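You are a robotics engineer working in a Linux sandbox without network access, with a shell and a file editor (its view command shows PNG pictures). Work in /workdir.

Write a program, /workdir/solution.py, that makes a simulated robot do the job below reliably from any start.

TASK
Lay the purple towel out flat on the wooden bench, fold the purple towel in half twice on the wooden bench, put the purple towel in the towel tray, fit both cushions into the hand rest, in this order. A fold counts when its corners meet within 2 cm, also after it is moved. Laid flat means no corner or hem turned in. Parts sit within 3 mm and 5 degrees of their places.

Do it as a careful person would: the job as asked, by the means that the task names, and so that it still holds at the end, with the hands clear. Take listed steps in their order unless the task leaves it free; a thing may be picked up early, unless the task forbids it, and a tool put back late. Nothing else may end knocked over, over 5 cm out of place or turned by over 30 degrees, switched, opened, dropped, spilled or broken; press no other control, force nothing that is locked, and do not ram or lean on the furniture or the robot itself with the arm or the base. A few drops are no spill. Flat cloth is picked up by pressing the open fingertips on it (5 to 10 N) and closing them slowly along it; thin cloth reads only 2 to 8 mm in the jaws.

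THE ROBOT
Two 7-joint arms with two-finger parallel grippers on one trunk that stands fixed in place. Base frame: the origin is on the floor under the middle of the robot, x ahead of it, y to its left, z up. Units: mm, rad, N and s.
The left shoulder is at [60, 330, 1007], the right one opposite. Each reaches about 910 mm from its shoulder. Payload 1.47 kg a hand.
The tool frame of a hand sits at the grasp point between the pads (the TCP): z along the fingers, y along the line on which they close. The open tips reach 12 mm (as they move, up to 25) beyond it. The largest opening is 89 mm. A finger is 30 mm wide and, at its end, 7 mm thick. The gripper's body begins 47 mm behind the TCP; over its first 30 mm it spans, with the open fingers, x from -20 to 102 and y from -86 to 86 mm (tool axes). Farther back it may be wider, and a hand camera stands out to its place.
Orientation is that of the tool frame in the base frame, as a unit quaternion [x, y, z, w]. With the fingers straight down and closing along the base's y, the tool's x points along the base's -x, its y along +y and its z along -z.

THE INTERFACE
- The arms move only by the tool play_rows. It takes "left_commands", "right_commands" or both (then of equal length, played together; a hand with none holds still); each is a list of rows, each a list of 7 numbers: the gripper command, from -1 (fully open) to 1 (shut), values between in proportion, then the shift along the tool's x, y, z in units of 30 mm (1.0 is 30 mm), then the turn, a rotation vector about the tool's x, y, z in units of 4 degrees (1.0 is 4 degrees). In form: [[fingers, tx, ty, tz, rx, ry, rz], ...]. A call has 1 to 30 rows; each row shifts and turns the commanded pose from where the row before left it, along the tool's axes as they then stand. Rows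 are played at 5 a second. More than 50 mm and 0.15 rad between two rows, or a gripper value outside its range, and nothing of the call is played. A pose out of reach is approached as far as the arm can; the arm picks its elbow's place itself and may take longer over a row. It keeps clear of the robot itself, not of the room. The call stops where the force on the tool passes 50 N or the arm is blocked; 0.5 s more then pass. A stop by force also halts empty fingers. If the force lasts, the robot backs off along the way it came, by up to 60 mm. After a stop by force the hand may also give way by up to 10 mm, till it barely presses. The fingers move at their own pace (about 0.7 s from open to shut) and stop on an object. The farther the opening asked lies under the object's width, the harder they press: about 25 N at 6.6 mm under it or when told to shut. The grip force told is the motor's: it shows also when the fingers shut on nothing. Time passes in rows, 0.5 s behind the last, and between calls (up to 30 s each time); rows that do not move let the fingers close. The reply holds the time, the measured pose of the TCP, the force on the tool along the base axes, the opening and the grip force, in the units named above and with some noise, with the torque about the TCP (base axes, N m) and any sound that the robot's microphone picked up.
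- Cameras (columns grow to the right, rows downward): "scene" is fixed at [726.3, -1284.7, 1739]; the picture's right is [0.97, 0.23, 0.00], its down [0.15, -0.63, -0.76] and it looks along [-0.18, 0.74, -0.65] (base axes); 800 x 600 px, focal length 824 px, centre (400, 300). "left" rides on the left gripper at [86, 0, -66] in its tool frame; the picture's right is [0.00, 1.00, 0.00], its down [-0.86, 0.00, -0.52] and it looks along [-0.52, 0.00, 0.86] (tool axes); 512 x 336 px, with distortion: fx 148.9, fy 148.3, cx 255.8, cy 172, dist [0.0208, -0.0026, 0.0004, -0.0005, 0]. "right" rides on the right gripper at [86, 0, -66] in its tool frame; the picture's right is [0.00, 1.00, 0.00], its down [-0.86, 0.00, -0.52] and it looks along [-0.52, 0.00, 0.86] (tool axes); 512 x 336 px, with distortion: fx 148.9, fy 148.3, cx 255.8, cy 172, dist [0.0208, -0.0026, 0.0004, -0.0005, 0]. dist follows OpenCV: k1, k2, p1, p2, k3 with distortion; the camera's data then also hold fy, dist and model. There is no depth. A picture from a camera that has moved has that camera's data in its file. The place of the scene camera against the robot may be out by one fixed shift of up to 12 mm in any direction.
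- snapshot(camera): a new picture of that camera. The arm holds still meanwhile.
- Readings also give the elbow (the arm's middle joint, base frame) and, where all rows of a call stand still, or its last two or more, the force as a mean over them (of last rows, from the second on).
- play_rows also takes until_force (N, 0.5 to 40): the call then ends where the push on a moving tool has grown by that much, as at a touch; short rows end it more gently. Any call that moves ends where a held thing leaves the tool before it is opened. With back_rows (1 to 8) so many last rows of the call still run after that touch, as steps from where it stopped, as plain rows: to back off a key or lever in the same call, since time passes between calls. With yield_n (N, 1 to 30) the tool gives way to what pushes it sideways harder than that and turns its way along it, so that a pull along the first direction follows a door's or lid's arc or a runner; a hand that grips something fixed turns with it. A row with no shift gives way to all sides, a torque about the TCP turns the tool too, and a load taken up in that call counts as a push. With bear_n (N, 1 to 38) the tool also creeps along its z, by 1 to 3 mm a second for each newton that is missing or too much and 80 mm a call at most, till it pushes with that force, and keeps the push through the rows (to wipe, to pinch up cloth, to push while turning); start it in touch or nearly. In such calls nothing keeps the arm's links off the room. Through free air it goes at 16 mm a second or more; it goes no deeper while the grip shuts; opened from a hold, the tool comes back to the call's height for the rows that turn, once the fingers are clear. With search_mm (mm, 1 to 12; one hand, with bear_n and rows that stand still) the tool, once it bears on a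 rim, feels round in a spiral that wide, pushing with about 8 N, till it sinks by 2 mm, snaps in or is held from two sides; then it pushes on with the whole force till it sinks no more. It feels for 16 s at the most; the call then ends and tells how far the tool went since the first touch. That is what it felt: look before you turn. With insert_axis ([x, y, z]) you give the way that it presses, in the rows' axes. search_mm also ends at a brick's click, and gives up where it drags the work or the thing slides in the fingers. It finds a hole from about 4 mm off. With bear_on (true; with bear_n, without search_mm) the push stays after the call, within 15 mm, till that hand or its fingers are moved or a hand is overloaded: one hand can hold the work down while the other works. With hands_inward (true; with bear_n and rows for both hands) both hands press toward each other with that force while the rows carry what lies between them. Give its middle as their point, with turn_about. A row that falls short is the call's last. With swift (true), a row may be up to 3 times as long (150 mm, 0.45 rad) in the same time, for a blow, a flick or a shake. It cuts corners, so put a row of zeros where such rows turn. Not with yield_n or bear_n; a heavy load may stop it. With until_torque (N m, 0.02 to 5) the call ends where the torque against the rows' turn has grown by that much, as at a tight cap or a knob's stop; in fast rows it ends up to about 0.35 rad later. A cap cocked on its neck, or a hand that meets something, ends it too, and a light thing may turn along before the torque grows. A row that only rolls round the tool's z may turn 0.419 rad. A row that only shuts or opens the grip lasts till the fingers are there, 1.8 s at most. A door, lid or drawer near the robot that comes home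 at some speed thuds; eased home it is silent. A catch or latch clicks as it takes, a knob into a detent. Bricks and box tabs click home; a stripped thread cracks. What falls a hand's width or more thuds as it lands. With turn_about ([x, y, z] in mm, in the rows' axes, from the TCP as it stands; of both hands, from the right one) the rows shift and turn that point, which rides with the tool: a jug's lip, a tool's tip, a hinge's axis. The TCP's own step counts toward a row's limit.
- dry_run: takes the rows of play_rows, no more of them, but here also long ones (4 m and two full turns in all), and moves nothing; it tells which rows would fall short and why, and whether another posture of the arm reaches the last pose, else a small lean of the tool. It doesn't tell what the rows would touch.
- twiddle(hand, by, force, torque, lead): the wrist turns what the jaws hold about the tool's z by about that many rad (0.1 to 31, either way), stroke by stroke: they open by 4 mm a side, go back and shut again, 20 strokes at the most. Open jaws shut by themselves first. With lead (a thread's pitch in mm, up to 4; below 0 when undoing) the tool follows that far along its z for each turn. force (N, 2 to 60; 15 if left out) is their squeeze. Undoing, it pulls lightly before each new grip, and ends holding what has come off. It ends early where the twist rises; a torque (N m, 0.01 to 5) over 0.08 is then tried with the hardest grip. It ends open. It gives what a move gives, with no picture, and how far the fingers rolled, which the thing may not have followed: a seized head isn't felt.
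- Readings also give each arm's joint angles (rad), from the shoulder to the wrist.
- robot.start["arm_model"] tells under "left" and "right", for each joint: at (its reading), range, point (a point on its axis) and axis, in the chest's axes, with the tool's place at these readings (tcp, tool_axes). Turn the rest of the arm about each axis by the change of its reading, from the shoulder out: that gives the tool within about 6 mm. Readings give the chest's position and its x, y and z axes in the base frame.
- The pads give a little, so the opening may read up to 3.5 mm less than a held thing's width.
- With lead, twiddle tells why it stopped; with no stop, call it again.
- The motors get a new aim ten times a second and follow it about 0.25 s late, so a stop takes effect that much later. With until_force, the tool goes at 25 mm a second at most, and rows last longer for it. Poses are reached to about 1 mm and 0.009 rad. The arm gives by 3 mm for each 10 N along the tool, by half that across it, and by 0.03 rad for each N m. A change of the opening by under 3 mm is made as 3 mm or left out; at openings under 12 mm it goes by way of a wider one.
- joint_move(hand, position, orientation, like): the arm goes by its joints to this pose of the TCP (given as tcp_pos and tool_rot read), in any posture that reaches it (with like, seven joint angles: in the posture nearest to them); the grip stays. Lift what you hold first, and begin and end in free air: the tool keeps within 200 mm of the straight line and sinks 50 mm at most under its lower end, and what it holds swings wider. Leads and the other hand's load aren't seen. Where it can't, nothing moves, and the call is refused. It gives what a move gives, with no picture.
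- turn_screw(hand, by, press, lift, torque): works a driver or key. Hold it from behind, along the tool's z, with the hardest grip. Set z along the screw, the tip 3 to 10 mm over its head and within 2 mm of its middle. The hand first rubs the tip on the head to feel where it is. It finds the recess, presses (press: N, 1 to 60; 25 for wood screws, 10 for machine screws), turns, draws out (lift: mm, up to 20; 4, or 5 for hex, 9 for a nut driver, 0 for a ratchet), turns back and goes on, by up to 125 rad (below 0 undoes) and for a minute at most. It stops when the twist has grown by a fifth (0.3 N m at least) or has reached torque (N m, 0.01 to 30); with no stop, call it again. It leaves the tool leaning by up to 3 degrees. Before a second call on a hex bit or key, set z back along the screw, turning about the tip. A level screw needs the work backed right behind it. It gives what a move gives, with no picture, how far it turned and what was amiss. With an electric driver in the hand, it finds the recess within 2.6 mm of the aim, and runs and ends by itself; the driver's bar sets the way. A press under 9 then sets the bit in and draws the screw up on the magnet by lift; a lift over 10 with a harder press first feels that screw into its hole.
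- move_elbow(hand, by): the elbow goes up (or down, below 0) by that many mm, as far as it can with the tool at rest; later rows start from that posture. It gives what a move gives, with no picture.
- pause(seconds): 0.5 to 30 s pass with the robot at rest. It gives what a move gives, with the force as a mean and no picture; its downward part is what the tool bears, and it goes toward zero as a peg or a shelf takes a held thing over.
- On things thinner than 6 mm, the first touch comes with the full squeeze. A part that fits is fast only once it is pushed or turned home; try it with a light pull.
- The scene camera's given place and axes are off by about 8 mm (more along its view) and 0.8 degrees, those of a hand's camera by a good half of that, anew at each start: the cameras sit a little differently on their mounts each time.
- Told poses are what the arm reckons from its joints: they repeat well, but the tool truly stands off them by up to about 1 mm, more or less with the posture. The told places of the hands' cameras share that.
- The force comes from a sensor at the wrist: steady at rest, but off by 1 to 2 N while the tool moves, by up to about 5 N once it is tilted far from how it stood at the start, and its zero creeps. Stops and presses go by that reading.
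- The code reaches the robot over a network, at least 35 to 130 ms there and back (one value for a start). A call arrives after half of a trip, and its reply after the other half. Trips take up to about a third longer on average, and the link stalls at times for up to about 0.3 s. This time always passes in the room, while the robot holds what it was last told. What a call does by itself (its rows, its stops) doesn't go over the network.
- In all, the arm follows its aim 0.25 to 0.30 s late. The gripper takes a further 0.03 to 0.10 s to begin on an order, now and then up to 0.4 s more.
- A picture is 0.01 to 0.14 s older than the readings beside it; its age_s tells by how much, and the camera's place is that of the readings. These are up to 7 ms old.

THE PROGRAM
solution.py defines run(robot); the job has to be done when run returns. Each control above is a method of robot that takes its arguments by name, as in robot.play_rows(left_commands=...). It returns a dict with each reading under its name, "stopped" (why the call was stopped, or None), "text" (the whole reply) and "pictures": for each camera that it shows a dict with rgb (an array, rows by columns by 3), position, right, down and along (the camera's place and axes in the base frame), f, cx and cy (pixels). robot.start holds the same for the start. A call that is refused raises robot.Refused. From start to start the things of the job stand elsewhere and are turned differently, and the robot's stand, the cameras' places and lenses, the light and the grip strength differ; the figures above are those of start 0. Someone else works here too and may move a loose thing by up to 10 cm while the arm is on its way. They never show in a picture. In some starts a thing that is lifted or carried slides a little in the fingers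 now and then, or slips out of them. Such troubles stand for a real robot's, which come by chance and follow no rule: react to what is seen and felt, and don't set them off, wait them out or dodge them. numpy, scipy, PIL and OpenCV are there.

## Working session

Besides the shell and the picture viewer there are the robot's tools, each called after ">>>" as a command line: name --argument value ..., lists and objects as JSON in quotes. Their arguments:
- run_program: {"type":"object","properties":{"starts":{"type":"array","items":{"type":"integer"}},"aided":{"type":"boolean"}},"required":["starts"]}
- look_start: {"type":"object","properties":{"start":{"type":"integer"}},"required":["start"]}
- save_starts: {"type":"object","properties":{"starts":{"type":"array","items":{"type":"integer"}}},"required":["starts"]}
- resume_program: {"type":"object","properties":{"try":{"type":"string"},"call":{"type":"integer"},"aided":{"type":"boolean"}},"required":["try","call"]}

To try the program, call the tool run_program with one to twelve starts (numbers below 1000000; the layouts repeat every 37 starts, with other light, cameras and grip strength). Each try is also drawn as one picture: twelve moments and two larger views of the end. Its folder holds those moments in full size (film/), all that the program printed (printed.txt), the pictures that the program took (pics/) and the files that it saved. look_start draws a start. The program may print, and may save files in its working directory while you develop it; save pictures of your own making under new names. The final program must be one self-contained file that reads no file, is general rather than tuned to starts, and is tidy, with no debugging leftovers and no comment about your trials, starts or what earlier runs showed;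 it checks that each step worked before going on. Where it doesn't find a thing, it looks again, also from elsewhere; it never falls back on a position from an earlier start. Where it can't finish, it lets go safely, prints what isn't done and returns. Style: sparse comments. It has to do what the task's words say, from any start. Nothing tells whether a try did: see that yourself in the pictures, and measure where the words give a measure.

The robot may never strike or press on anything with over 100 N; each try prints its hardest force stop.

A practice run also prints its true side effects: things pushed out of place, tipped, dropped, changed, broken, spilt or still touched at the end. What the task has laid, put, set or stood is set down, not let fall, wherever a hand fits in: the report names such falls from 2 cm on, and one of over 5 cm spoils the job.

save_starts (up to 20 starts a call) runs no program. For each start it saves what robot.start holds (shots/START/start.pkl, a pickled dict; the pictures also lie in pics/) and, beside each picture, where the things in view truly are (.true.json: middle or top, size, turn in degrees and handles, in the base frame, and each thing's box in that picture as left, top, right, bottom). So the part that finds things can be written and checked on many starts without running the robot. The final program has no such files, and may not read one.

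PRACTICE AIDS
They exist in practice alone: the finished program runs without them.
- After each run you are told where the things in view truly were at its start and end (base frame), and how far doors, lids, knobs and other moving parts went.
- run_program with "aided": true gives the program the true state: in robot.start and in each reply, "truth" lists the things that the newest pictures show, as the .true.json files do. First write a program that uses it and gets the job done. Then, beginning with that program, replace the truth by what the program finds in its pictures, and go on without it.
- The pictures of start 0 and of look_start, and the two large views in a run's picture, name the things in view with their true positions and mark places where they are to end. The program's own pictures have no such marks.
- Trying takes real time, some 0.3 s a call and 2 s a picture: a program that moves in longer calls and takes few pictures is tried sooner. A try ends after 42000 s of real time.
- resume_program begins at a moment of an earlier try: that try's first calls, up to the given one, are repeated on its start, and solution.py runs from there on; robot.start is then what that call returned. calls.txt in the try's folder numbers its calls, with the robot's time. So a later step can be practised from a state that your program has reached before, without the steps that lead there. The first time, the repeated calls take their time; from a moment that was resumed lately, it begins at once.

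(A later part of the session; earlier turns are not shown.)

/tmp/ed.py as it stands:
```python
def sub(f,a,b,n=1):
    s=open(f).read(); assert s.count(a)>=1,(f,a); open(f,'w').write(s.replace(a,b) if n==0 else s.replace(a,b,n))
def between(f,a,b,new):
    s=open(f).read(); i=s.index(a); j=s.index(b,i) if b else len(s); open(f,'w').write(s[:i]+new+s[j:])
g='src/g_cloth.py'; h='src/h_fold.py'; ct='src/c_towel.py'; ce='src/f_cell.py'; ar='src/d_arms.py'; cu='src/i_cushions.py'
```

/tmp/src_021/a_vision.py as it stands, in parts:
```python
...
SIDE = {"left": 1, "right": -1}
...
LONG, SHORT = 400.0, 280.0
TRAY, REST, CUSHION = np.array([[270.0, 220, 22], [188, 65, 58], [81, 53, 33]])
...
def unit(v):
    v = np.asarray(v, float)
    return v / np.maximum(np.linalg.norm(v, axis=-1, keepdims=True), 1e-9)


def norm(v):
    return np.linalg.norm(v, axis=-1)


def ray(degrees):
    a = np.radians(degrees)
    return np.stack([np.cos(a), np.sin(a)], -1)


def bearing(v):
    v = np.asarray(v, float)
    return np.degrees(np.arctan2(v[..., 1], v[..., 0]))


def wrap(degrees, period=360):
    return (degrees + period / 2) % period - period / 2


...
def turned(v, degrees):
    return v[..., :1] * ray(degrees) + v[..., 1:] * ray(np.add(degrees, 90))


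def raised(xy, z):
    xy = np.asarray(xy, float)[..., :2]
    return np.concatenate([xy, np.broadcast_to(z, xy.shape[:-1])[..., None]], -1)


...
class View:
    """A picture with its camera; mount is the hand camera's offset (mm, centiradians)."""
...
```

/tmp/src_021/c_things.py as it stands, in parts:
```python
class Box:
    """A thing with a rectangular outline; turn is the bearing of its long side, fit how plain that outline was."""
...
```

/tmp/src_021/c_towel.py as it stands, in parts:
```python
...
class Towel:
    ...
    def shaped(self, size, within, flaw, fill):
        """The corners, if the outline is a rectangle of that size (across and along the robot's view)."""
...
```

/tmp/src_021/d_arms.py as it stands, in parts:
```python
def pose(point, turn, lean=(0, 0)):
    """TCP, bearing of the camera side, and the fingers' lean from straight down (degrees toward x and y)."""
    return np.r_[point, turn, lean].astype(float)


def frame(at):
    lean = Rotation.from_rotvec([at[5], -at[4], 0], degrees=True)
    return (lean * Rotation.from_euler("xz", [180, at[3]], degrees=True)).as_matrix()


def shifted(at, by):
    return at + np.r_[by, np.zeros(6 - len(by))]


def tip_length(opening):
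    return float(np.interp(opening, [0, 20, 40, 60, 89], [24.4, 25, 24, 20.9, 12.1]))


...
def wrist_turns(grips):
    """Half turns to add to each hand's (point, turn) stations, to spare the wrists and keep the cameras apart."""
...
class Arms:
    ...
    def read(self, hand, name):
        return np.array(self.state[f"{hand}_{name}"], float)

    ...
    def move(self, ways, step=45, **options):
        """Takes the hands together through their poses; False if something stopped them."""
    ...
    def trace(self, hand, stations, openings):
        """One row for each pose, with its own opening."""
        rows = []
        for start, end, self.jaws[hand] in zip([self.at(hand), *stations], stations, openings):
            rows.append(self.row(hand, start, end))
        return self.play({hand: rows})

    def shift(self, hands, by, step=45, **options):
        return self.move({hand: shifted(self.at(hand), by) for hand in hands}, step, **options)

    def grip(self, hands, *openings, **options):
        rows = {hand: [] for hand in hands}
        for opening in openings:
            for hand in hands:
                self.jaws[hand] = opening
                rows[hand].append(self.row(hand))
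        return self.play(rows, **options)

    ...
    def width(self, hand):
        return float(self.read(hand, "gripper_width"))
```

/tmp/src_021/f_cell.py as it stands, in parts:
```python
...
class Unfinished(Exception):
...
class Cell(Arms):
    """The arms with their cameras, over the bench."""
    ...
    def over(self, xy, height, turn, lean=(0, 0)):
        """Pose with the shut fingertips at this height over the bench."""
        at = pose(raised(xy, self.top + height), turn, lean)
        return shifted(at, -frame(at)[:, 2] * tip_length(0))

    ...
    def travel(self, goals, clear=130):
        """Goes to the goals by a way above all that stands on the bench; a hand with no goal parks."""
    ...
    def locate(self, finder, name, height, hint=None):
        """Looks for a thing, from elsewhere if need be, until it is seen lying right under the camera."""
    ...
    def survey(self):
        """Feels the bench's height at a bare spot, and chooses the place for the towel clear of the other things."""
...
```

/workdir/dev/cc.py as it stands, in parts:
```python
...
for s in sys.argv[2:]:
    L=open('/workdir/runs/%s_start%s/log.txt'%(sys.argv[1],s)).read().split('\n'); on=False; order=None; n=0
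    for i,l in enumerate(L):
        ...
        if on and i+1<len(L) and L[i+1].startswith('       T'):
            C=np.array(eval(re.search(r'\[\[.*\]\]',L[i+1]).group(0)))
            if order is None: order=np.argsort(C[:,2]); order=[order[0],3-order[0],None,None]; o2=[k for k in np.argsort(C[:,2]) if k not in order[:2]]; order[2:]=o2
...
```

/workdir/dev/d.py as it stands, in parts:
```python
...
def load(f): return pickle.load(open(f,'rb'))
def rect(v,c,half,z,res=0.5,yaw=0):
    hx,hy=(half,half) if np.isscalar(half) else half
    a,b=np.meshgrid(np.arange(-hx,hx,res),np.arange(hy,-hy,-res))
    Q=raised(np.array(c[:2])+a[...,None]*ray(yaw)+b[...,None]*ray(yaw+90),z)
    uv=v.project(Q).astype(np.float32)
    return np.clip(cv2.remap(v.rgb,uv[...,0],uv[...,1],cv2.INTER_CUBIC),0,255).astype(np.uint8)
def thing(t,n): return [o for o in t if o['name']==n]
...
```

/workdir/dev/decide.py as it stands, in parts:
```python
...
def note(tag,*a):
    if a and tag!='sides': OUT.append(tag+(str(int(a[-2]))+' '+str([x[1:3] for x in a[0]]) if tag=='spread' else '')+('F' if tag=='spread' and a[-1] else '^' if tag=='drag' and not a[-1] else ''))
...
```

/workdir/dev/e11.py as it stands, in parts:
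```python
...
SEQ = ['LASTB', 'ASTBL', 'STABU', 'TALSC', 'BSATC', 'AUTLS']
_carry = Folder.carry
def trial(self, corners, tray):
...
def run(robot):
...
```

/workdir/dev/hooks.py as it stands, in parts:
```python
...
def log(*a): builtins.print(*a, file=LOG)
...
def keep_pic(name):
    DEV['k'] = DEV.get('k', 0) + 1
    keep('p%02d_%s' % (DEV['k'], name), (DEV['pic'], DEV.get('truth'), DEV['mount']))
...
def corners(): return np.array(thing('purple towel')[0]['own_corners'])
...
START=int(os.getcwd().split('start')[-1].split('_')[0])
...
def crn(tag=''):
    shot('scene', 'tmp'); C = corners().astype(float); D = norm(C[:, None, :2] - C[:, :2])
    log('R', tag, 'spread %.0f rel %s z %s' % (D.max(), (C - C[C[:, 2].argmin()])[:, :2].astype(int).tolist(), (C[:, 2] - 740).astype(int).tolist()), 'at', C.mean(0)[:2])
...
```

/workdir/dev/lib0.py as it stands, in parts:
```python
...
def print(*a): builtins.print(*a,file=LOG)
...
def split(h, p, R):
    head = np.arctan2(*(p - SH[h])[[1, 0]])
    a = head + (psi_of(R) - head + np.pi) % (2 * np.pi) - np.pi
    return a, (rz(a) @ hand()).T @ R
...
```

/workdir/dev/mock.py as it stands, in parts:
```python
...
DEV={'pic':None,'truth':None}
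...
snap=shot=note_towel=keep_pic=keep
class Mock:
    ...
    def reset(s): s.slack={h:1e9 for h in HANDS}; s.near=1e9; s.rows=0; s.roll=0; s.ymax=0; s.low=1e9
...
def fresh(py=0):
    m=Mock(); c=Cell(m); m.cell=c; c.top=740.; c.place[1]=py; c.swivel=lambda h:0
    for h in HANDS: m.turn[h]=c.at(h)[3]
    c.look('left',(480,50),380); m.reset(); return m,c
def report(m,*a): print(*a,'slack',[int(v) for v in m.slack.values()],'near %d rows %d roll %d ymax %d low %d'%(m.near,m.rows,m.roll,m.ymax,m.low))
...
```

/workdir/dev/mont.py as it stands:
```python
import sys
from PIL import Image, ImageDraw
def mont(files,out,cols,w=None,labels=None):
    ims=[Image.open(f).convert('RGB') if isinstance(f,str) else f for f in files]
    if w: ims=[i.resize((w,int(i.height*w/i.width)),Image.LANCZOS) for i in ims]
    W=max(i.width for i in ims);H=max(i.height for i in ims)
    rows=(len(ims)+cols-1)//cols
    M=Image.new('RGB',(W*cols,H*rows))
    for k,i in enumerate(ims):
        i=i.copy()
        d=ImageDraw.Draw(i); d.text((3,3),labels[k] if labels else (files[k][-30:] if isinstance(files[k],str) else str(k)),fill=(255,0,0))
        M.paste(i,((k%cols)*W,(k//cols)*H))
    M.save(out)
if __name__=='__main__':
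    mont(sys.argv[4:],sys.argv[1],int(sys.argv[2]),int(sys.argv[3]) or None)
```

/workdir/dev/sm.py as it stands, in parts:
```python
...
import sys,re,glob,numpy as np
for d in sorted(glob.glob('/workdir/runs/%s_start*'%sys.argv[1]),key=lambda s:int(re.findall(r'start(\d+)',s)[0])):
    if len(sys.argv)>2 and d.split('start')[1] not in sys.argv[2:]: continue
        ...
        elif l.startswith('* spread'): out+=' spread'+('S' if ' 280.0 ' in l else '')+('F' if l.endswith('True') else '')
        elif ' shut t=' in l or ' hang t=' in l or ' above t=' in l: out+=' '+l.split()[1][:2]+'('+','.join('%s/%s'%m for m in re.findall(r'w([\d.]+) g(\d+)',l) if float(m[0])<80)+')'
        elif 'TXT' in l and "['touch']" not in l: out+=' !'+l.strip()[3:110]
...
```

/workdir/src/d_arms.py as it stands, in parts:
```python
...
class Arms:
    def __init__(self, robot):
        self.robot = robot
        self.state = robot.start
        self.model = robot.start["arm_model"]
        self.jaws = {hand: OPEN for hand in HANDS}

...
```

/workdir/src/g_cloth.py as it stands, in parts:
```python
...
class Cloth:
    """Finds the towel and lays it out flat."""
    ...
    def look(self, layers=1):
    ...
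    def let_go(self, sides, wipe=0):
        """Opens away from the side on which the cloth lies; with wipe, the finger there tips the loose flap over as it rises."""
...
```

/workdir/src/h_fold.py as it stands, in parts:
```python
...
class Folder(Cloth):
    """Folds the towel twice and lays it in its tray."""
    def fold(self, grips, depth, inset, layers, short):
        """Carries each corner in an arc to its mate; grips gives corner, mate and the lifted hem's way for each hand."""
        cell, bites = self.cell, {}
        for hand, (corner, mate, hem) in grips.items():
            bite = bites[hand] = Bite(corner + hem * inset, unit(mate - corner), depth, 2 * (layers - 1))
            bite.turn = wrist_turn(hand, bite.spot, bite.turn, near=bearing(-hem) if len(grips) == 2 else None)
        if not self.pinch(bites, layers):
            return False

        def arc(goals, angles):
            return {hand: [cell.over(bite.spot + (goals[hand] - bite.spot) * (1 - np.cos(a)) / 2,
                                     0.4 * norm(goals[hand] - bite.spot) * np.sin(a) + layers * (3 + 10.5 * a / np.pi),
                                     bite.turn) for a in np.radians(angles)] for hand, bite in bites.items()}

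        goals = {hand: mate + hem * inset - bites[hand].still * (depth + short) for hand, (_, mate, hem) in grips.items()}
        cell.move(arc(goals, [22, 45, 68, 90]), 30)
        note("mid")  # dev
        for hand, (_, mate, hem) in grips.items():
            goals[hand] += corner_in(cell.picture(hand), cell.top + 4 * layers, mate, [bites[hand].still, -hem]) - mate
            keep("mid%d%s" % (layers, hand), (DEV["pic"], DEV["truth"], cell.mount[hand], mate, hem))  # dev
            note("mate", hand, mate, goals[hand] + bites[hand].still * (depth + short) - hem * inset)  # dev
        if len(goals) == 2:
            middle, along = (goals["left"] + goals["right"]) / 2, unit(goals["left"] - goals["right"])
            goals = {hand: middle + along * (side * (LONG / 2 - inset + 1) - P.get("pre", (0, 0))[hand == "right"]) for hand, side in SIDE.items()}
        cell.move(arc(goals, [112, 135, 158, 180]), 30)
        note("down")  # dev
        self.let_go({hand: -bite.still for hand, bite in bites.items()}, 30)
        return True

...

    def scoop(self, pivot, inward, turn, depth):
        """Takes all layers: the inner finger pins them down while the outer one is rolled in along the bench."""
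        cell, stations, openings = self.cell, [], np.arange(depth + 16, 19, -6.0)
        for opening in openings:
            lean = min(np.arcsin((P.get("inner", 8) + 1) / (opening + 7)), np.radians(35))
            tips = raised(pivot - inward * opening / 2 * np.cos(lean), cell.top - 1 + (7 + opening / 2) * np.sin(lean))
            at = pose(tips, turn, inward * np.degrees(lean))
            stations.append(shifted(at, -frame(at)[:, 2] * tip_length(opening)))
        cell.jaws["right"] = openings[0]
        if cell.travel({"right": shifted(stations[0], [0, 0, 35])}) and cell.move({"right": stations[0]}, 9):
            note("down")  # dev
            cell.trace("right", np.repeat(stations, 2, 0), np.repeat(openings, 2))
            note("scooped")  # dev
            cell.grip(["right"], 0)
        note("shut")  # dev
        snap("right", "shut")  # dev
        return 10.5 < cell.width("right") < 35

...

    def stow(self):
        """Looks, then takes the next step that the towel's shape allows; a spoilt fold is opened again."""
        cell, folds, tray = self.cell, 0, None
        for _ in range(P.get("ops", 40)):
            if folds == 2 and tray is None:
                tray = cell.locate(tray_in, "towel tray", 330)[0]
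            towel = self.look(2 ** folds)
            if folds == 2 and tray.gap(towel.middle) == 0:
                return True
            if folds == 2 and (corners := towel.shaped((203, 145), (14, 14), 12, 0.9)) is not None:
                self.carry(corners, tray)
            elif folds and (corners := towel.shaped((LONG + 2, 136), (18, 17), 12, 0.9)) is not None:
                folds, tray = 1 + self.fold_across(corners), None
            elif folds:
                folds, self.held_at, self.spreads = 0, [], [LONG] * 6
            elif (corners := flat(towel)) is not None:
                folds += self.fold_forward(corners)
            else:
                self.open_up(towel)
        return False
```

```bash
cd /workdir; python3 dev/sm.py 022 | grep -v '^$' | cut -c1-230
```

```text
== 022_start0
place {'pre': (0, 0), 'short2': 5}
[11] v01 0.26 dragL sh(6.0/3)
[22] v02 0.42 spread sh(4.4/24,0.0/19)
[32] v03 0.44 dragL^ sh(4.4/25)
[44] v04 0.68 spread sh(5.6/5,5.3/15)
[57] v05 0.63 spread sh(4.4/25,6.5/16)
[69] v06 0.73 spread sh(3.2/25,6.0/15)
[81] v07 0.78 spreadF sh(3.2/25,4.4/24)
[93] v08 1.01 open 1.00 z[4, 3, 7, 23] [400 281. 401 276] 8.3 1.02 sh(4.4/25,4.8/16)
[107] v09 0.50 pairs [-12, 1, -6] [4, 3, -9] [402. 131 409 142] 12.4 1.02
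[109] v10 0.51 pairs [-12, 1, -6] [4, 3, -9] [405 132 412 143] 9.8 0.52 dragL^ sh(4.8/25)
[121] v11 0.34 pairs [-8, 5, -4] [2, 10, -4] dragL^ sh(4.8/25)
[132] v12 0.47 spread sh(4.1/25,4.1/25)
STOWED time
 [141] end t=320.6 wall=2153
== 022_start4
place {'pre': (10, 0), 'short2': 0}
[11] v01 0.30 dragL sh(8.4/5)
[22] v02 0.45 spread sh(4.4/28,7.2/17)
[36] v03 0.68 dragL^ sh(4.0/10)
[48] v04 0.49 dragL^ ![49] ['the left forearm leant on something, up to 58 N', 'stopped in row 22 (left hand): the arm was blocke ![51] ['the left forearm leant on something, up to 73 N', 'stopped in row 4 (left hand): the arm was
[55] v05 0.50 dragL^ sh(4.0/5)
[66] v06 0.56 dragL^ ![67] ['the left forearm leant on something, up to 14 N', 'stopped in row 19 (left hand): the arm was blocke ![69] ['the left forearm leant on something, up to 77 N', 'stopped in row 4 (left hand): the arm was
[71] v07 0.56 dragL^ sh(6.4/5)
[83] v08 0.54 dragL^ sh(3.6/11)
[94] v09 0.60 spread sh(6.0/14,4.0/10)
[107] v10 0.85 spreadF sh(4.4/27,4.4/8)
[120] v11 0.95 open 0.95 z[3, 3, 3, 14] spread sh(4.0/10,4.4/28)
STOWED time
 [129] end t=326.8 wall=2034
== 022_start6
place {'pre': (8, 8), 'short2': -2}
[10] v01 0.29 dragL sh(6.0/20)
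[23] v02 0.57 spreadS sh(4.0/7,4.0/25)
[36] v03 0.95 open 0.98 z[5, 12, 3, 3] [283. 343 274 398] 11.1 0.97 spreadF sh(4.0/25,3.6/10)
[50] v04 1.00 open 1.00 z[7, 7, 4, 7] [405 280 394 278] 3.5 1.02 sh(4.0/24,3.6/25)
[64] v05 0.50 pairs [2, -5, 6] [6, -10, 11] [405 136 412 126] 6.4 1.03 sh(8.0/18)
[75] v06 0.26 spread 26 rel [[-10, -24], [4, -9], [0, 0], [-6, -13]] z[7, 6, 3, 16] [204 138 205 143] 4.6 0.99
V S
 sh(17.2/24) ha(15.2/18) ab(14.8/17)
[92] v07 0.24 spread 38 rel [[0, 0], [4, 19], [14, 35], [7, 8]] z[7, 10, 11, 25] [196 141. 183. 143] 8.0 0.93 [196 141. 183. 143] 8.0 0.5
STOWED time
 [92] end t=184.8 wall=1256
== 022_start10
place {'pre': (14, 6), 'short2': -3}
[10] v01 0.26 dragL sh(7.5/19)
[23] v02 0.57 spreadS sh(4.0/10,4.4/27)
[35] v03 0.97 open 1.00 z[4, 10, 3, 3] [281 342 283 397] 15.4 0.98 spreadF sh(4.0/27,4.4/4)
[51] v04 1.02 open 1.00 z[12, 6, 7, 10] [405 282 400 276] 4.4 1.03 sh(6.8/10,4.4/26)
[65] v05 0.51 pairs [-13, -12, 10] [1, -4, 8] [401 139 410 137] 5.1 1.04 sh(8.5/26)
[76] v06 0.26 spread 19 rel [[-1, -19], [1, -4], [0, 0], [8, -6]] z[12, 9, 3, 28] [210. 140 197 143] 3.9 0.97
V T
 sh(15.6/26) ha(13.7/22) ab(13.7/21)
[92] v07 0.23 spread 34 rel [[-30, -17], [-28, -4], [0, 0], [-23, -8]] z[28, 22, 7, 46] [182. 134. 175 151] 7.6 0.89 [182. 134. 175 151] 7.6 0.48
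STOWED time
 [92] end t=198.8 wall=1409
== 022_start11
place {'pre': (0, 0), 'short2': 5}
[9] v01 0.29 dragL ![13] ['stopped in row 3 (left hand): the held thing left the tool; the commanded pose is now the measured o sh(29.6/0)
[18] v02 0.29 dragL sh(4.4/25)
[31] v03 0.57 spreadS sh(4.4/7,4.4/25)
[43] v04 0.97 open 1.00 z[3, 11, 5, 3] spreadF sh(5.2/6,3.2/24)
[59] v05 0.99 open 1.00 z[15, 7, 3, 10] [405. 282 400 266] 6.3 1.01 spreadF sh(3.6/25,3.6/8)
[71] v06 1.01 open 1.00 z[3, 3, 7, 10] [405 276 397 280] 5.1 1.02 sh(6.0/14,4.4/25)
[85] v07 0.50 pairs [0, -3, -13] [1, -7, -8] [397 139 402 141] 5.3 1.02 sh(8.0/16)
[96] v08 0.26 spread 35 rel [[-7, 24], [0, 0], [-1, 7], [-4, -11]] z[26, 3, 9, 19] [212 142 191 142] 4.8 0.99
V B
 sh(17.2/25) ha(15.6/22) ab(15.6/21)
[114] v09 0.24 spread 43 rel [[-9, -28], [0, 0], [-2, -25], [-5, -43]] z[28, 3, 13, 8] [181 142 184 153] 7.2 0.92 [181 142 184 153] 7.2 0.5
STOWED time
 [114] end t=243.7 wall=1676
== 022_start15
place {'pre': (10, 0), 'short2': 0}
[9] v01 0.27 dragL sh(7.2/21)
[19] v02 0.57 spreadS sh(3.6/28,4.4/28)
[31] v03 0.96 open 1.00 z[3, 12, 3, 3] [280 340 283 396] 14.9 0.97 spreadF sh(4.8/8,4.0/5)
[47] v04 1.00 open 0.99 z[15, 7, 4, 10] [406. 284 401. 263] 6.9 1.01 spreadF sh(4.4/28,3.2/9)
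[59] v05 1.01 open 1.00 z[3, 3, 7, 10] [406 281. 398 279] 4.3 1.03 sh(5.2/18,4.0/28)
[74] v06 0.50 pairs [5, 10, -13] [-2, 3, -7] [403 141. 405 141] 5.1 1.03 sh(8.0/23)
[85] v07 0.26 spread 19 rel [[-1, -2], [0, 0], [1, -3], [-4, -19]] z[29, 3, 8, 16] [211. 141 197 144] 4.9 1.0
V A
 sh(15.6/27) ha(13.2/21) ab(12.8/19)
[102] v08 0.24 spread 47 rel [[-3, -38], [0, 0], [1, -33], [-6, -47]] z[28, 3, 4, 6] [187 140 184 152] 7.8 0.91 [187 140 184 152] 7.8 0.49
STOWED time
 [102] end t=219.7 wall=1524
== 022_start17
place {'pre': (8, 8), 'short2': -2}
[9] v01 0.26 dragL sh(7.6/20)
[22] v02 0.58 [308 318 262. 136] 15.3 0.58 spreadS sh(3.6/10,4.0/28)
[34] v03 0.95 open 1.00 z[7, 14, 3, 3] [278 336 282 395] 15.2 0.96 spreadF sh(4.0/28,3.6/8)
[50] v04 1.00 open 1.00 z[17, 5, 4, 4] [405 281 398 274. ] 3.7 1.02 sh(3.2/28,3.2/28)
[64] v05 0.51 pairs [-10, -13, 3] [7, -7, 5] [405 138 409 143] 10.0 1.04 sh(7.9/27)
[75] v06 0.26 spread 22 rel [[-4, -22], [7, -7], [0, 0], [2, -8]] z[10, 7, 3, 28] [209 136 198 144. ] 3.4 0.99
V L
 sh(16.6/25) ha(15.5/23) ab(15.5/23)
[90] v07 0.26 spread 46 rel [[-11, -12], [0, 0], [-8, 34], [-5, -10]] z[4, 3, 3, 27] [205 135 200 147] 4.6 0.98
V A
 sh(14.8/28) ha(12.2/23) ab(12.2/21)
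[106] v08 0.25 spread 48 rel [[0, 0], [5, 14], [-3, 44], [6, -3]] z[3, 3, 3, 22] [179 131 195 148. ] 9.2 0.95 [179 131 195 148. ] 9.2 0.51
STOWED time
 [106] end t=204.4 wall=1521
== 022_start26
place {'pre': (14, 6), 'short2': -3}
[9] v01 0.26 dragL sh(6.5/21)
[20] v02 0.57 spreadS sh(4.1/11,4.9/18)
[33] v03 0.95 open 1.00 z[5, 8, 3, 3] [280 334 286 396] 14.3 0.96 spreadF sh(3.5/28,4.3/28)
[47] v04 1.00 open 1.00 z[7, 16, 5, 10] [403 279 398 271] 4.4 1.02 sh(6.5/12,6.8/11)
[61] v05 0.51 pairs [-15, -13, 3] [11, -8, 2] [406 137 413 141] 9.8 1.05 sh(8.1/28)
[72] v06 0.26 spread 30 rel [[8, -28], [11, -8], [0, 0], [22, -21]] z[8, 7, 5, 23] [210 142 202 144] 4.2 0.99
V A
 sh(12.7/25) ha(10.8/20) ab(10.8/20)
[89] v07 0.24 pairs [-10, -5, -12] [42, -94, -19] [177 129 196 153] 13.9 0.93 [177 129 196 153] 13.9 0.5
STOWED time
 [89] end t=198.0 wall=1442
== 022_start27
place {'pre': (0, 0), 'short2': 5}
[11] v01 0.27 dragL sh(5.9/13)
[22] v02 0.59 spreadS sh(4.5/5,4.5/23)
[35] v03 0.94 open 1.00 z[3, 12, 3, 3] [281 327. 286 395] 13.4 0.95 spreadF sh(3.8/23,3.8/5)
[49] v04 1.00 open 1.00 z[15, 6, 3, 9] [405 283 401 268] 4.6 1.02 sh(4.9/23,5.9/5)
[63] v05 0.51 pairs [-10, -1, 7] [2, 0, 14] [407 140 409 144] 4.8 1.05 sh(10.8/21)
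[74] v06 0.26 spread 16 rel [[-3, -16], [0, 0], [0, 0], [8, -4]] z[13, 9, 3, 23] [210 140 196 147] 5.8 0.99
V S
 sh(16.4/20) ha(14.7/16) ab(14.7/16)
[91] v07 0.24 spread 29 rel [[-22, -19], [-22, -5], [0, 0], [-24, -6]] z[12, 10, 7, 32] [208 128 173 149] 12.2 0.92 [208 128 173 149] 12.2 0.49
STOWED time
 [91] end t=197.1 wall=1371
== 022_start28
place {'pre': (10, 0), 'short2': 0}
[9] v01 0.26 dragL sh(6.1/20)
[20] v02 0.48 spread sh(4.8/18,6.7/16)
[34] v03 0.63 spread sh(4.5/28,4.5/5)
[46] v04 1.01 open 0.99 z[3, 5, 3, 3] [404 276 403 279. ] 8.6 1.02 spreadF sh(4.8/6,3.2/28)
[58] v05 1.01 open 1.00 z[6, 9, 7, 15] [402 281 396 276] 4.0 1.02 sh(4.8/28,4.5/28)
[72] v06 0.51 pairs [-12, -7, 4] [2, -6, 5] [404 138 406 142] 4.6 1.04 sh(8.0/26)
[83] v07 0.25 spread 15 rel [[-2, -15], [1, -6], [0, 0], [6, -3]] z[15, 9, 3, 26] [207 140 197 142] 4.4 0.96
V T
 sh(15.7/28) ha(13.4/23) ab(13.1/22)
[100] v08 0.23 spread 14 rel [[-11, -3], [-9, 3], [0, 0], [-5, 10]] z[22, 12, 10, 34] [198 138 168 146] 9.3 0.89 [198 138 168 146] 9.3 0.48
STOWED time
 [100] end t=216.2 wall=1550
== 022_start29
place {'pre': (8, 8), 'short2': -2}
[11] v01 0.29 dragL sh(6.9/21)
[22] v02 0.57 spreadS sh(4.1/10,4.3/28)
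[35] v03 0.95 open 1.00 z[11, 13, 3, 3] [278 330 286 399] 13.6 0.96 spreadF sh(4.3/6,4.3/3)
[51] v04 1.01 open 1.00 z[7, 4, 3, 3] [403 280 402 275] 4.8 1.02 sh(4.3/28,4.8/28)
[65] v05 0.52 pairs [-22, -16, 12] [4, -8, 12] [400 137. 414 147. ] 5.6 1.06 sh(7.6/27)
[76] v06 0.26 spread 33 rel [[1, -30], [2, -9], [0, 0], [25, -22]] z[6, 8, 3, 25] [212 139 209 140] 5.1 1.0
V B
 sh(15.5/28) ha(14.8/26) ab(14.4/26)
[94] v07 0.25 pairs [-19, -10, -14] [15, -132, -4] [199 137 191 148] 7.9 0.94
V S
 sh(15.3/27) ha(12.0/25) ab(12.0/24) swivel right 32.
[112] v08 0.25 pairs [-10, -10, -11] [34, -138, -4] [201 128 186. 146. ] 8.9 0.93 [201 128 186. 146. ] 8.9 0.5
STOWED time
 [112] end t=228.6 wall=1663
== 022_start31
place {'pre': (14, 6), 'short2': -3}
[9] v01 0.28 dragL sh(6.4/14)
[22] v02 0.59 spreadS sh(4.0/10,5.5/6)
[34] v03 0.97 open 1.00 z[4, 13, 3, 3] [277 346. 284 398] 15.3 0.98 spreadF sh(4.0/28,3.3/28)
[50] v04 1.00 open 1.00 z[8, 6, 5, 10] [401. 279 395 276. ] 4.1 1.01 sh(4.4/28,4.0/27)
[64] v05 0.52 pairs [-33, -15, -5] [8, -12, 10] [396 135 412. 152] 5.8 1.06 sh(7.7/26)
[75] v06 0.24 spread 38 rel [[5, -38], [6, -13], [0, 0], [23, -11]] z[5, 7, 3, 28] [228 139 172 138] 15.9 0.92 [228 139 172 138] 15.9 0.49
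[77] v07 0.27 spread 38 rel [[5, -38], [6, -13], [0, 0], [23, -11]] z[5, 7, 3, 28] [239 146 183 145] 15.7 0.27 dragL^ sh(7.9/16)
[89] v08 0.35 dragL^ sh(4.8/28)
[104] v09 0.44 spreadF sh(4.8/28,4.4/28)
[116] v10 0.67 spread sh(3.5/28,5.3/19)
[128] v11 0.68 spreadF sh(4.4/28,3.5/7)
STOWED time
 [137] end t=311.5 wall=2274
```

```bash
cd /workdir; python3 - <<'E'
exec(open('/workdir/dev/d.py').read())
ims=[];labs=[]
for f in ['022_start17/v03','022_start17/v06','022_start17/v07','022_start27/v06','022_start11/v08','022_start28/v08']:
    p,t,m=load('runs/%s.pkl'%f); v=View(p,m)
    if f.endswith('v03'): im=Image.fromarray(p['rgb'])
    else:
        c=thing(t,'purple towel')[0]['centre']; im=Image.fromarray(rect(v,c,(100,150),760,0.55)).rotate(90,expand=True)
    ims.append(im); labs.append(f)
mont(ims,'view/a.png',3,512,labs)
E
```

```text
(no output)
```

View /workdir/view/a.png

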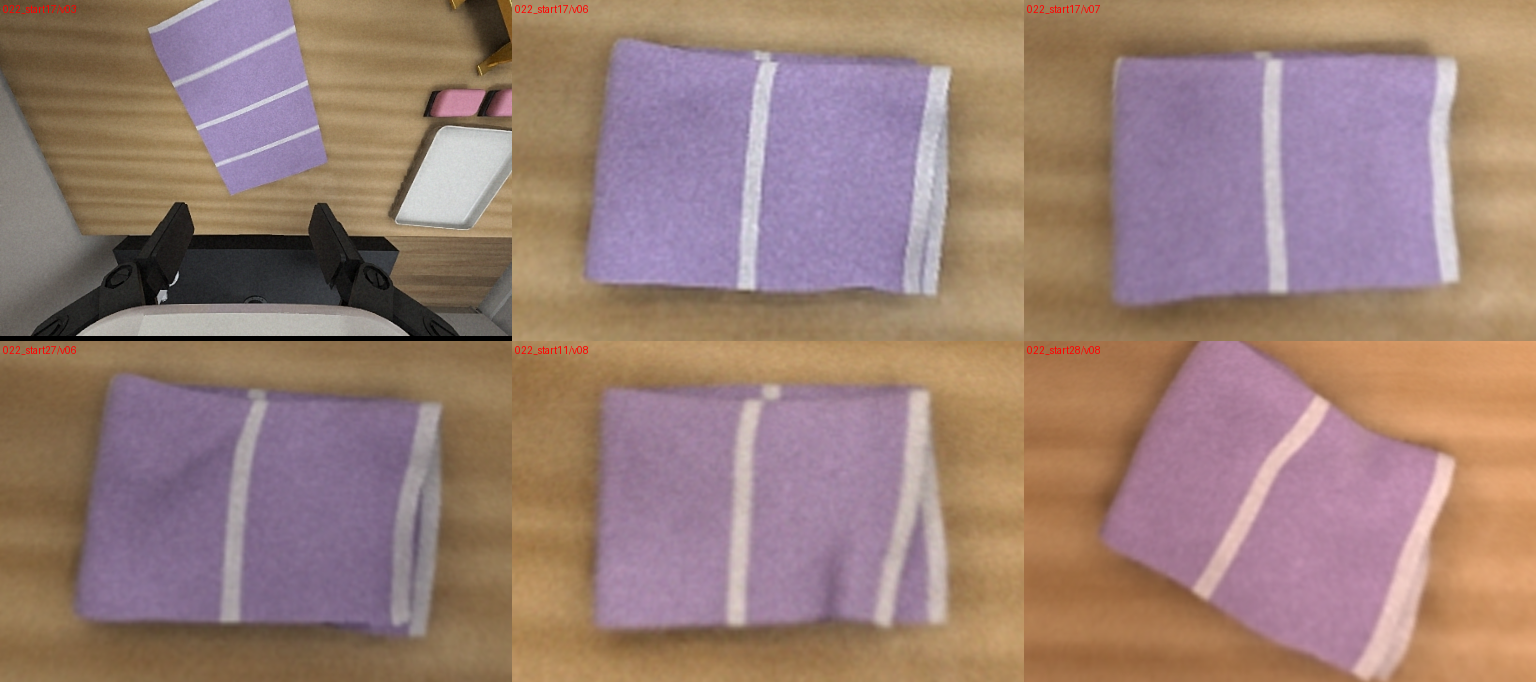

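```bash
cd /workdir; cat > dev/fo.py <<'E'
# fold errors: fo.py run...   fold 1: upper-lower at left, right; fold 2: layers 2,3,4 against 1
import sys,re,glob,numpy as np
for r in sys.argv[1:]:
  for d in sorted(glob.glob('/workdir/runs/%s_start*'%r),key=lambda s:int(re.findall(r'start(\d+)',s)[0])):
    L=open(d+'/log.txt').read().split('\n'); order=None; out=''; last=None; w=''
    for i,l in enumerate(L[:-1]):
        if ' shut t=' in l: w=','.join(m for m in re.findall(r'w([\d.]+) g',l) if float(m)<80)
        if l.startswith('V '): out+=' '+l[2:].strip()[:1]+':'
        if ' look v' not in l and not l.startswith('R ') or not L[i+1].startswith('       T'): continue
        C=np.array(eval(re.search(r'\[\[.*\]\]',L[i+1]).group(0))); D=np.linalg.norm(C[:,None,:2]-C[:,:2],axis=-1)
        if last is not None and np.abs(C-last).max()<3: continue
        last=C
        if order is None and D[0,3]<45 and D[1,2]<45 and D[0,1]>350 and 'mate' in ''.join(L[i-14:i]):
            P=sorted([sorted(p,key=lambda k:C[k,2]) for p in ((0,3),(1,2))],key=lambda p:-C[p[0],1]); order=P[1]+P[0][::-1]
            out+=' F1 L%3d%4d R%3d%4d'%(*(C[P[0][1]]-C[P[0][0]])[:2],*(C[P[1][1]]-C[P[1][0]])[:2])
        elif order is not None and D.max()<170:
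            m=np.array(eval(re.search(r'\[\(\[.*',l).group(0)),object)[:,0].tolist() if ' look v' in l else None
            R=(C[order[1:]]-C[order[0]])[:,:2]
            if 'towel in tray' in l or l.startswith('R '): R=R[:,::-1]*(-1,1)
            out+=' w%s'%w+' (%s)=%d'%('|'.join('%d,%d'%tuple(x) for x in R),D.max())
        else: order=None
    print(d[14:].replace('start',''),out)
E
python3 dev/fo.py 020 021 022
```

```text
020_4  F1 L -3   7 R  0   2
020_9 
020_12 
020_16  F1 L -9   0 R  0   0 w8.4 (0,0|4,-4|10,37)=41
020_20  F1 L -8   4 R -4   0 w9.8 (-5,0|-3,-7|6,6)=15 w9.0 (-6,0|-11,-7|-10,1)=13 w8.6 (-7,-1|-13,-8|-13,-2)=15 w17.6 (44,47|88,-12|83,-17)=88
020_25 
020_30 
020_33 
021_1 
021_4  F1 L -2  -4 R-10   5 w10.8 (-10,4|-8,-14|-5,0)=18 {: w16.4 (-16,-11|-18,-28|-18,-19)=33
021_7  F1 L  5  -2 R -1  -1 w12.3 (-8,3|-12,-13|-13,3)=17 {: w11.2 (-19,-1|-19,-15|-22,2)=24
021_9  F1 L -5  -1 R  1  -1 w11.6 (-1,-1|-3,-9|1,8)=17 {: w14.8 (-1,-10|-1,-18|2,-5)=18 {: w13.2 (18,-139|17,-147|16,-133)=147
021_12  F1 L-10  -9 R  6  11 w13.2 (5,6|5,-10|11,10)=20 {: w18.4 (4,-26|4,-30|-4,-12)=30 {: w18.4 (10,-35|7,-37|-2,-20)=37
021_16  F1 L -4  -4 R  4  -2 w12.8 (3,-3|2,-8|7,6)=14 {: w17.2 (1,-16|1,-23|6,-17)=23 {: w17.6 (7,-22|7,-30|9,-20)=30 {: w15.2 (9,10|-28,8|-23,16)=37
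021_18  F1 L -2   7 R  3   4 w4.3 (4,5|10,-1|17,31)=35 {: w36.4 (2,-5|8,-11|15,23)=34 w7.9 (-46,-11|-92,-29|-55,-32)=96
021_20  F1 L  0  -3 R  2   7 w11.3 (1,6|1,-13|4,6)=19 {: w12.9 (17,-42|9,-60|0,-41)=60 {: w15.6 (38,-96|26,-89|21,-72)=103 {: w12.9 (96,42|94,26|78,18)=104
021_22  F1 L -9  -5 R -1  -1 w13.5 (-1,-2|-4,-18|1,-4)=18 {: w16.5 (2,-7|5,-28|3,-13)=28 {: w15.5 (-22,12|-25,-5|-34,-2)=34 w7.3 (-65,8|-104,-19|-60,-17)=105
021_25  F1 L -1   3 R  1   2 w12.0 (-2,3|-4,-6|-4,11)=17 {: w17.3 (1,-12|6,-35|-4,-15)=35 {: w13.7 (-1,-23|2,-42|-5,-27)=42 {: w13.9 (11,7|27,8|17,-2)=28
021_30  F1 L -7  -3 R -4   4
021_33  F1 L  5   2 R  0   1 w12.4 (-2,1|-5,-6|-8,9)=15 {: w16.4 (-5,-23|-11,-30|-17,-21)=31 {: w15.2 (-13,11|-19,-28|-36,-16)=39 w7.6 (-31,15|-101,-28|-62,-35)=104
022_0  F1 L -4  -3 R 12  -1
022_4 
022_6  F1 L  2  -5 R  6 -10 w8.0 (4,-9|-10,-24|-6,-13)=26 S: w17.2 (-10,-16|-14,-35|-7,-27)=37
022_10  F1 L-13 -12 R  1  -4 w8.5 (1,-4|-1,-19|8,-6)=19 T: w15.6 (-28,-4|-30,-17|-23,-8)=34
022_11  F1 L  0   3 R -1   7 w8.0 (-1,7|-4,-11|-7,24)=35 B: w17.2 (-2,-25|-5,-43|-9,-28)=43
022_15  F1 L -5 -10 R  2  -3 w8.0 (1,-3|-4,-19|-1,-2)=19 A: w15.6 (1,-33|-6,-47|-3,-38)=47
022_17  F1 L-10 -13 R  7  -7 w7.9 (7,-7|-4,-22|2,-8)=22 L: w16.6 (8,-34|-3,-46|3,-44)=46 A: w14.8 (8,-30|3,-44|9,-47)=47
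022_26  F1 L-15 -13 R 11  -8 w8.1 (11,-8|8,-28|22,-21)=30 A: w12.7 (42,-94|45,-115|55,-110)=123
022_27  F1 L-10  -1 R  2   0 w10.8 (0,0|-3,-16|8,-4)=16 S: w16.4 (-22,-5|-22,-19|-24,-6)=29
022_28  F1 L-12  -7 R  2  -6 w8.0 (1,-6|-2,-15|6,-3)=15 T: w15.7 (-9,3|-11,-3|-5,10)=14
022_29  F1 L-22 -16 R  4  -8 w7.6 (2,-9|1,-30|25,-22)=33 B: w15.5 (15,-132|18,-154|37,-144)=155 S: w15.3 (34,-138|29,-165|39,-155)=167
022_31  F1 L 33  15 R  8 -12 w7.7 (6,-13|23,-11|5,-38)=38 w7.9 (-40,5|-116,-3|-120,4)=120
```

```bash
cd /workdir; cat > /tmp/e.py <<'E'
exec(open('/tmp/ed.py').read())
between(h,'    def scoop(','    def stow(','''    def scoop(self, pivot, inward, turn, openings, floor, pin):
        """Poses in which the inner finger stays at the pivot, pin over the floor, while the outer one slides along that."""
        stations = []
        for opening in openings:
            lean = min(np.arcsin((pin + 1) / (opening + 7)), np.radians(35))
            tips = raised(pivot - inward * opening / 2 * np.cos(lean), floor + (7 + opening / 2) * np.sin(lean))
            at = pose(tips, turn, inward * np.degrees(lean))
            stations.append(shifted(at, -frame(at)[:, 2] * tip_length(opening)))
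        return np.array(stations)

    def carry(self, corners, tray):
        """Takes the folded towel by its second fold and trails it into the tray, away from the robot."""
        cell, middle, depth = self.cell, corners.mean(0), P.get("depth", 66)
        end = corners[[0, 3]].mean(0)
        inward, back = unit(middle - end), ray(wrap(tray.turn, 180) + 180)
        back = ray(P["back"]) if P.get("back") else back  # dev
        pivot, swing = end + inward * depth, wrap(bearing(back) - bearing(inward))
        turn = bearing(inward) + 90
        turn += wrist_turns({"right": [(pivot, turn), (tray.middle, turn + swing)]})["right"]
        openings = np.arange(depth + 16, 19, -6.0)
        stations = self.scoop(pivot, inward, turn, openings, cell.top - 1, P.get("pin", 12))
        cell.jaws["right"], self.middle = openings[0], middle
        if cell.travel({"right": shifted(stations[0], [0, 0, 45])}) and cell.move({"right": stations[0]}, 9):
            note("down")  # dev
            cell.trace("right", np.repeat(stations, 2, 0), np.repeat(openings, 2))
            cell.grip(["right"], 0)
        note("shut")  # dev
        snap("right", "shut")  # dev
        if not 10.5 < cell.width("right") < 35:
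            return self.let_go({"right": inward})
        length, hang = LONG / 2 - depth + 16, P.get("hang", 25)
        goal, floor = tray.middle + turned(pivot - middle, swing) + 6 * back, cell.top + (4 if tray.height else 0)
        stations = self.scoop(goal, back, turn + swing, openings, floor + 2, 15)[::-1]

        def arc(place, way, turn, reach, angles):
            return [cell.over(place - 10 * way + way * reach * (1 - np.sin(a)), 20 + (length - 12) * np.cos(a), turn,
                              way * (28 + (hang - 28) * np.cos(a))) for a in np.radians(angles)]

        if P.get("low"):  # dev
            cell.move({"right": arc(pivot, inward, turn, 0, [80]) + arc(goal + 60 * back, back, turn + swing, 0, [80]) + arc(goal, back, turn + swing, 0, [87])}, 20)  # dev
        else:  # dev
            up, down = arc(pivot, inward, turn, length - 40, [70, 45, 20, 0]), arc(goal, back, turn + swing, length + P.get("drag", 40), range(0, 81, 16))
            cell.move({"right": up + [shifted(at, [0, 0, 50]) for at in (up[-1], down[0])]}, 30)
            note("above")  # dev
            snap("right", "above")  # dev
            cell.move({"right": down[:1]}, 20)
            note("hang")  # dev
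            cell.move({"right": down[1:]}, 20)
        cell.move({"right": stations[0]}, 10)
        self.middle = tray.middle
        note("in")  # dev
        cell.trace("right", stations, openings[::-1])
        note("opened")  # dev
        cell.shift(["right"], [0, 0, 70], 20)
        note("released")  # dev
        snap("right", "up")  # dev

''')
sub(h,'if folds == 2 and (corners := towel.shaped((203, 145), (14, 14), 12, 0.9)) is not None:','if folds == 2 and (corners := towel.shaped((203, 145), (14 + P.get("lax", 0), 14 + P.get("lax", 0)), 12 + P.get("lax", 0), 0.85)) is not None:')
sub(h,'''for hand, side in SIDE.items()}
        cell.move(arc(goals, [112''','''for hand, side in SIDE.items()}
            goals["left"][0] += P.get("bias", 0)  # dev
        cell.move(arc(goals, [112''')
E
python3 /tmp/e.py
cat > dev/e12.py <<'E'
PRE = [dict(pre=(0, 0), short2=5, bite2=46), dict(pre=(4, 4), short2=4, bite2=46), dict(pre=(4, 4), short2=4, bite2=56)]
BASE = dict(depth=66, pin=12, hang=25, low=0, drag=40, back=-90, lax=20, bias=6)
CARRY = dict(E=dict(low=1), A=dict(), B=dict(hang=-5), C=dict(drag=10), D=dict(depth=54), G=dict(pin=17), T=dict(back=0), P=dict())
SEQ = ['ABET', 'BAPT', 'EADT', 'DAGT', 'GCPT', 'CBDT']
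_carry = Folder.carry
def trial(self, corners, tray):
    n = DEV['trial'] = DEV.get('trial', -1) + 1
    key = SEQ[ORDER.index(START) // 2][n]; cell = self.cell
    P.update(BASE); P.update(CARRY[key]); log('V', key)
    if key == 'P':
        out = unit(corners[1] - corners[0]); spot = corners[1] - 50 * out + 25 * unit(corners[2] - corners[1])
        cell.jaws['right'] = 0; cell.travel({'right': cell.over(spot, 45, 0)}); cell.move({'right': cell.over(spot, 0, 0)}, 4, until_force=1.5); note('down')
        cell.shift(['right'], out * 15, 3); note('in'); cell.shift(['right'], [0, 0, 60]); return
    _carry(self, corners, tray if key == 'T' else Box(corners.mean(0) + (0, 50) if key == 'E' else (480, -70), 90, TRAY[:2], 0))
    if key == 'T':
        cell.locate(tray_in, 'tray', 260); keep_pic('tray'); crn('final'); note('last'); raise Unfinished('all')
Folder.carry = trial
_look = Cloth.look
def timed(self, *a):
    if self.cell.state['time_s'] > LIMIT or (DEV.get('trial', -1) >= 0 and a[0] == 1): raise Unfinished('time')
    return _look(self, *a)
Cloth.look = timed
def run(robot):
    P.update(BASE); P.update(PRE[ORDER.index(START) % len(PRE)])
    cell = Cell(robot); log('place', PRE[ORDER.index(START) % len(PRE)])
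    try:
        cell.survey()
        Folder(cell).stow()
    except Unfinished as e:
        log('STOWED', e)
    except Exception:
        log(traceback.format_exc())
    note('end')
ORDER = [6, 10, 15, 17, 26, 27, 28, 29, 31, 9, 16, 20]; LIMIT = 300
E
cat > /tmp/m.py <<'E'
__name__='x'
exec(open('/workdir/dev/mock.py').read())
src=open('/workdir/dev/e12.py').read(); exec(src[:src.index('_carry =')])
for key,mid,goal in [(k,(495,-100),(480,-70)) for k in 'EAB']+[('T',m,g) for m in ((495,-100),(495,10)) for g in ((378,-459),(398,-371),(506,-354),(506,-558))]:
    P.update(BASE); P.update(CARRY[key]); m,c=fresh(0); c.look('right',mid,300); k=Folder(c); m.reset(); m.held=15
    C=np.array([[-70,100],[-70,-100],[70,-100],[70,100.]])+mid
    k.carry(C,Box(goal,8,TRAY[:2],22)); report(m,key,mid,goal)
print(m.start['arm_model']['right']['range'])
E
python3 /tmp/m.py | cut -c1-250; grep -n "leant" runs/022_start4/log.txt | cut -c1-330; grep -n -B3 "leant" runs/022_start4/log.txt | grep -v TXT | cut -c1-250 | head -20
```

```text
E (495, -100) (480, -70) slack [117, 85] near 248 rows 58 roll 38 ymax 205 low 739
A (495, -100) (480, -70) slack [117, 85] near 241 rows 81 roll 38 ymax 205 low 739
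B (495, -100) (480, -70) slack [117, 85] near 248 rows 83 roll 38 ymax 205 low 739
T (495, -100) (378, -459) slack [117, 114] near 258 rows 95 roll 64 ymax 205 low 739
T (495, -100) (398, -371) slack [117, 114] near 258 rows 95 roll 77 ymax 205 low 739
T (495, -100) (506, -354) slack [117, 62] near 258 rows 95 roll 80 ymax 205 low 739
T (495, -100) (506, -558) slack [117, 32] near 258 rows 95 roll 59 ymax 205 low 739
T (495, 10) (378, -459) slack [117, 34] near 165 rows 97 roll 64 ymax 205 low 739
T (495, 10) (398, -371) slack [117, 34] near 165 rows 96 roll 77 ymax 205 low 739
T (495, 10) (506, -354) slack [117, 34] near 165 rows 96 roll 80 ymax 205 low 739
T (495, 10) (506, -558) slack [117, 32] near 165 rows 99 roll 59 ymax 205 low 739
[[-3.05433, 3.05433], [-2.02458, 2.05949], [-3.05433, 3.05433], [-0.05236, 3.15905], [-3.05433, 3.05433], [-1.65806, 3.10669], [-3.05433, 3.05433]]
65:   TXT[49] ['the left forearm leant on something, up to 58 N', 'stopped in row 22 (left hand): the arm was blocked (forearm on something outside); the commanded pose is now the measured one']
68:   TXT[51] ['the left forearm leant on something, up to 73 N', 'stopped in row 4 (left hand): the arm was blocked (forearm on something outside); the commanded pose is now the measured one']
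91:   TXT[67] ['the left forearm leant on something, up to 14 N', 'stopped in row 19 (left hand): the arm was blocked (forearm on something outside); the commanded pose is now the measured one']
94:   TXT[69] ['the left forearm leant on something, up to 77 N', 'stopped in row 4 (left hand): the arm was blocked (forearm on something outside); the commanded pose is now the measured one']
62-       T [[486, -222, 747], [520, 33, 743], [399, 243, 743], [447, -65, 742]] open 0.50 top 774
63-* sides [460.9  21.7 383.3 151.8] inf 0.5
64-* drag left [408.2 204.4] [ 470. -200.] -166 167 True False
66-[50] opened t=120.9 wall=651 l [ 401.5  169.1  896.3 -138.6    1.9    1.1] sw8 F[ 0.1 -0.2  0.1] w50.0 g0
67-       T [[486, -222, 747], [520, 33, 743], [399, 243, 743], [447, -65, 742]] open 0.50 top 774
--
88-       T [[478, -215, 743], [496, 75, 743], [375, 247, 744], [433, -76, 743]] open 0.56 top 772
89-* sides [463.2  30.  406.8 146.9] inf 0.57
90-* drag left [392.5 210. ] [ 470. -200.] -157 158 True False
92-[68] opened t=166.8 wall=891 l [ 388.5  162.6  913.9 -114.8    3.3   -0.2] sw6 F[-0.2  0.  -0.2] w51.6 g0
93-       T [[478, -215, 743], [496, 75, 743], [375, 247, 744], [433, -76, 743]] open 0.56 top 772
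```

```bash
cd /workdir; sed -n 58,100p runs/022_start4/log.txt | grep -v "^       T" | cut -c1-220; sed -n 46,54p runs/022_start4/calls.txt | cut -c1-200; ls runs/022_start4/film; grep -l "leant" runs/*/log.txt
```

```text
[44] released t=106.6 wall=612 l [ 471.  -225.8  850.4    1.1    0.1   -0.2] sw12 F[-0.1  0.1  0.3] w50.0 g0
* raise left 12
[48] look v04 area 0.49 [([407, -123], 0.02), ([484, -230], 0.3), ([524, -124], 0.0), ([574, 26], 0.03), ([397, 246], 0.27)]
* sides [460.9  21.7 383.3 151.8] inf 0.5
* drag left [408.2 204.4] [ 470. -200.] -166 167 True False
   TXT[49] ['the left forearm leant on something, up to 58 N', 'stopped in row 22 (left hand): the arm was blocked (forearm on something outside); the commanded pose is now the measured one']
[50] opened t=120.9 wall=651 l [ 401.5  169.1  896.3 -138.6    1.9    1.1] sw8 F[ 0.1 -0.2  0.1] w50.0 g0
   TXT[51] ['the left forearm leant on something, up to 73 N', 'stopped in row 4 (left hand): the arm was blocked (forearm on something outside); the commanded pose is now the measured one']
[51] released t=123.0 wall=656 l [ 397.5  167.3  927.7 -139.4    1.3    2. ] sw7 F[-0.2  0.1  0. ] w50.0 g0
* raise left 7
* raise left 5
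[55] look v05 area 0.50 [([406, -125], 0.04), ([484, -231], 0.37), ([524, -126], 0.0), ([574, 24], 0.03), ([397, 245], 0.19)]
* sides [462.6  21.7 384.6 150.8] inf 0.5
* drag left [ 483.4 -188. ] [ 470. -200.] 2 -1 True False
[58] press t=137.2 wall=704 l [ 483.3 -215.4  766.4    2.1    1.5   -2.5] sw4 F[-1.2  1.3  5.8] w56.4 g1
[59] shut t=143.5 wall=764 l [ 483.1 -191.7  768.5    2.1    1.8   -2.9] sw4 F[ 0.5 -1.3  6.9] w4.0 g5
[61] dragged t=152.8 wall=845 l [ 470.6 -198.2  773.     1.3    0.3    0.3] sw6 F[0.2 0.2 0.5] w4.0 g5
[62] opened t=154.7 wall=858 l [ 471.7 -222.1  773.1    1.3    0.2    0.5] sw6 F[-0.1  0.1 -0.1] w50.4 g0
[63] released t=156.1 wall=864 l [ 471.3 -222.2  848.5    1.1    0.2    0.3] sw5 F[-0.1  0.3 -0.4] w50.4 g0
[66] look v06 area 0.56 [([400, -132], 0.03), ([480, -216], 0.05), ([589, 52], 0.0), ([512, 201], 0.0), ([375, 249], 0.27), ([356, 209], 0.0)]
* sides [463.2  30.  406.8 146.9] inf 0.57
* drag left [392.5 210. ] [ 470. -200.] -157 158 True False
   TXT[67] ['the left forearm leant on something, up to 14 N', 'stopped in row 19 (left hand): the arm was blocked (forearm on something outside); the commanded pose is now the measured one']
[68] opened t=166.8 wall=891 l [ 388.5  162.6  913.9 -114.8    3.3   -0.2] sw6 F[-0.2  0.  -0.2] w51.6 g0
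   TXT[69] ['the left forearm leant on something, up to 77 N', 'stopped in row 4 (left hand): the arm was blocked (forearm on something outside); the commanded pose is now the measured one']
[69] released t=169.2 wall=899 l [ 385.5  159.9  939.6 -115.8    2.9    1. ] sw4 F[ 0.3  0.3 -0.3] w51.6 g0
[71] look v07 area 0.56 [([400, -134], 0.02), ([477, -217], 0.09), ([589, 50], 0.0), ([513, 198], 0.0), ([375, 249], 0.26)]
* sides [462.   31.7 405.2 148.9] inf 0.57
* drag left [382.6 232.6] [ 470. -200.] -67 158 False False
46 110.0 s joint_move
47 112.5 s play_rows
48 112.6 s snapshot
49 118.3 s play_rows
50 120.9 s play_rows
51 123.0 s play_rows
52 124.3 s joint_move
53 129.4 s play_rows
54 130.7 s joint_move
00_0s.png
01_21s.png
02_42s.png
03_63s.png
04_84s.png
05_110s.png
06_137s.png
07_164s.png
08_196s.png
09_237s.png
10_281s.png
11_327s.png
runs/011_start0/log.txt
runs/011_start4/log.txt
runs/014_start0/log.txt
runs/014_start4/log.txt
runs/015_start4/log.txt
runs/022_start4/log.txt
```

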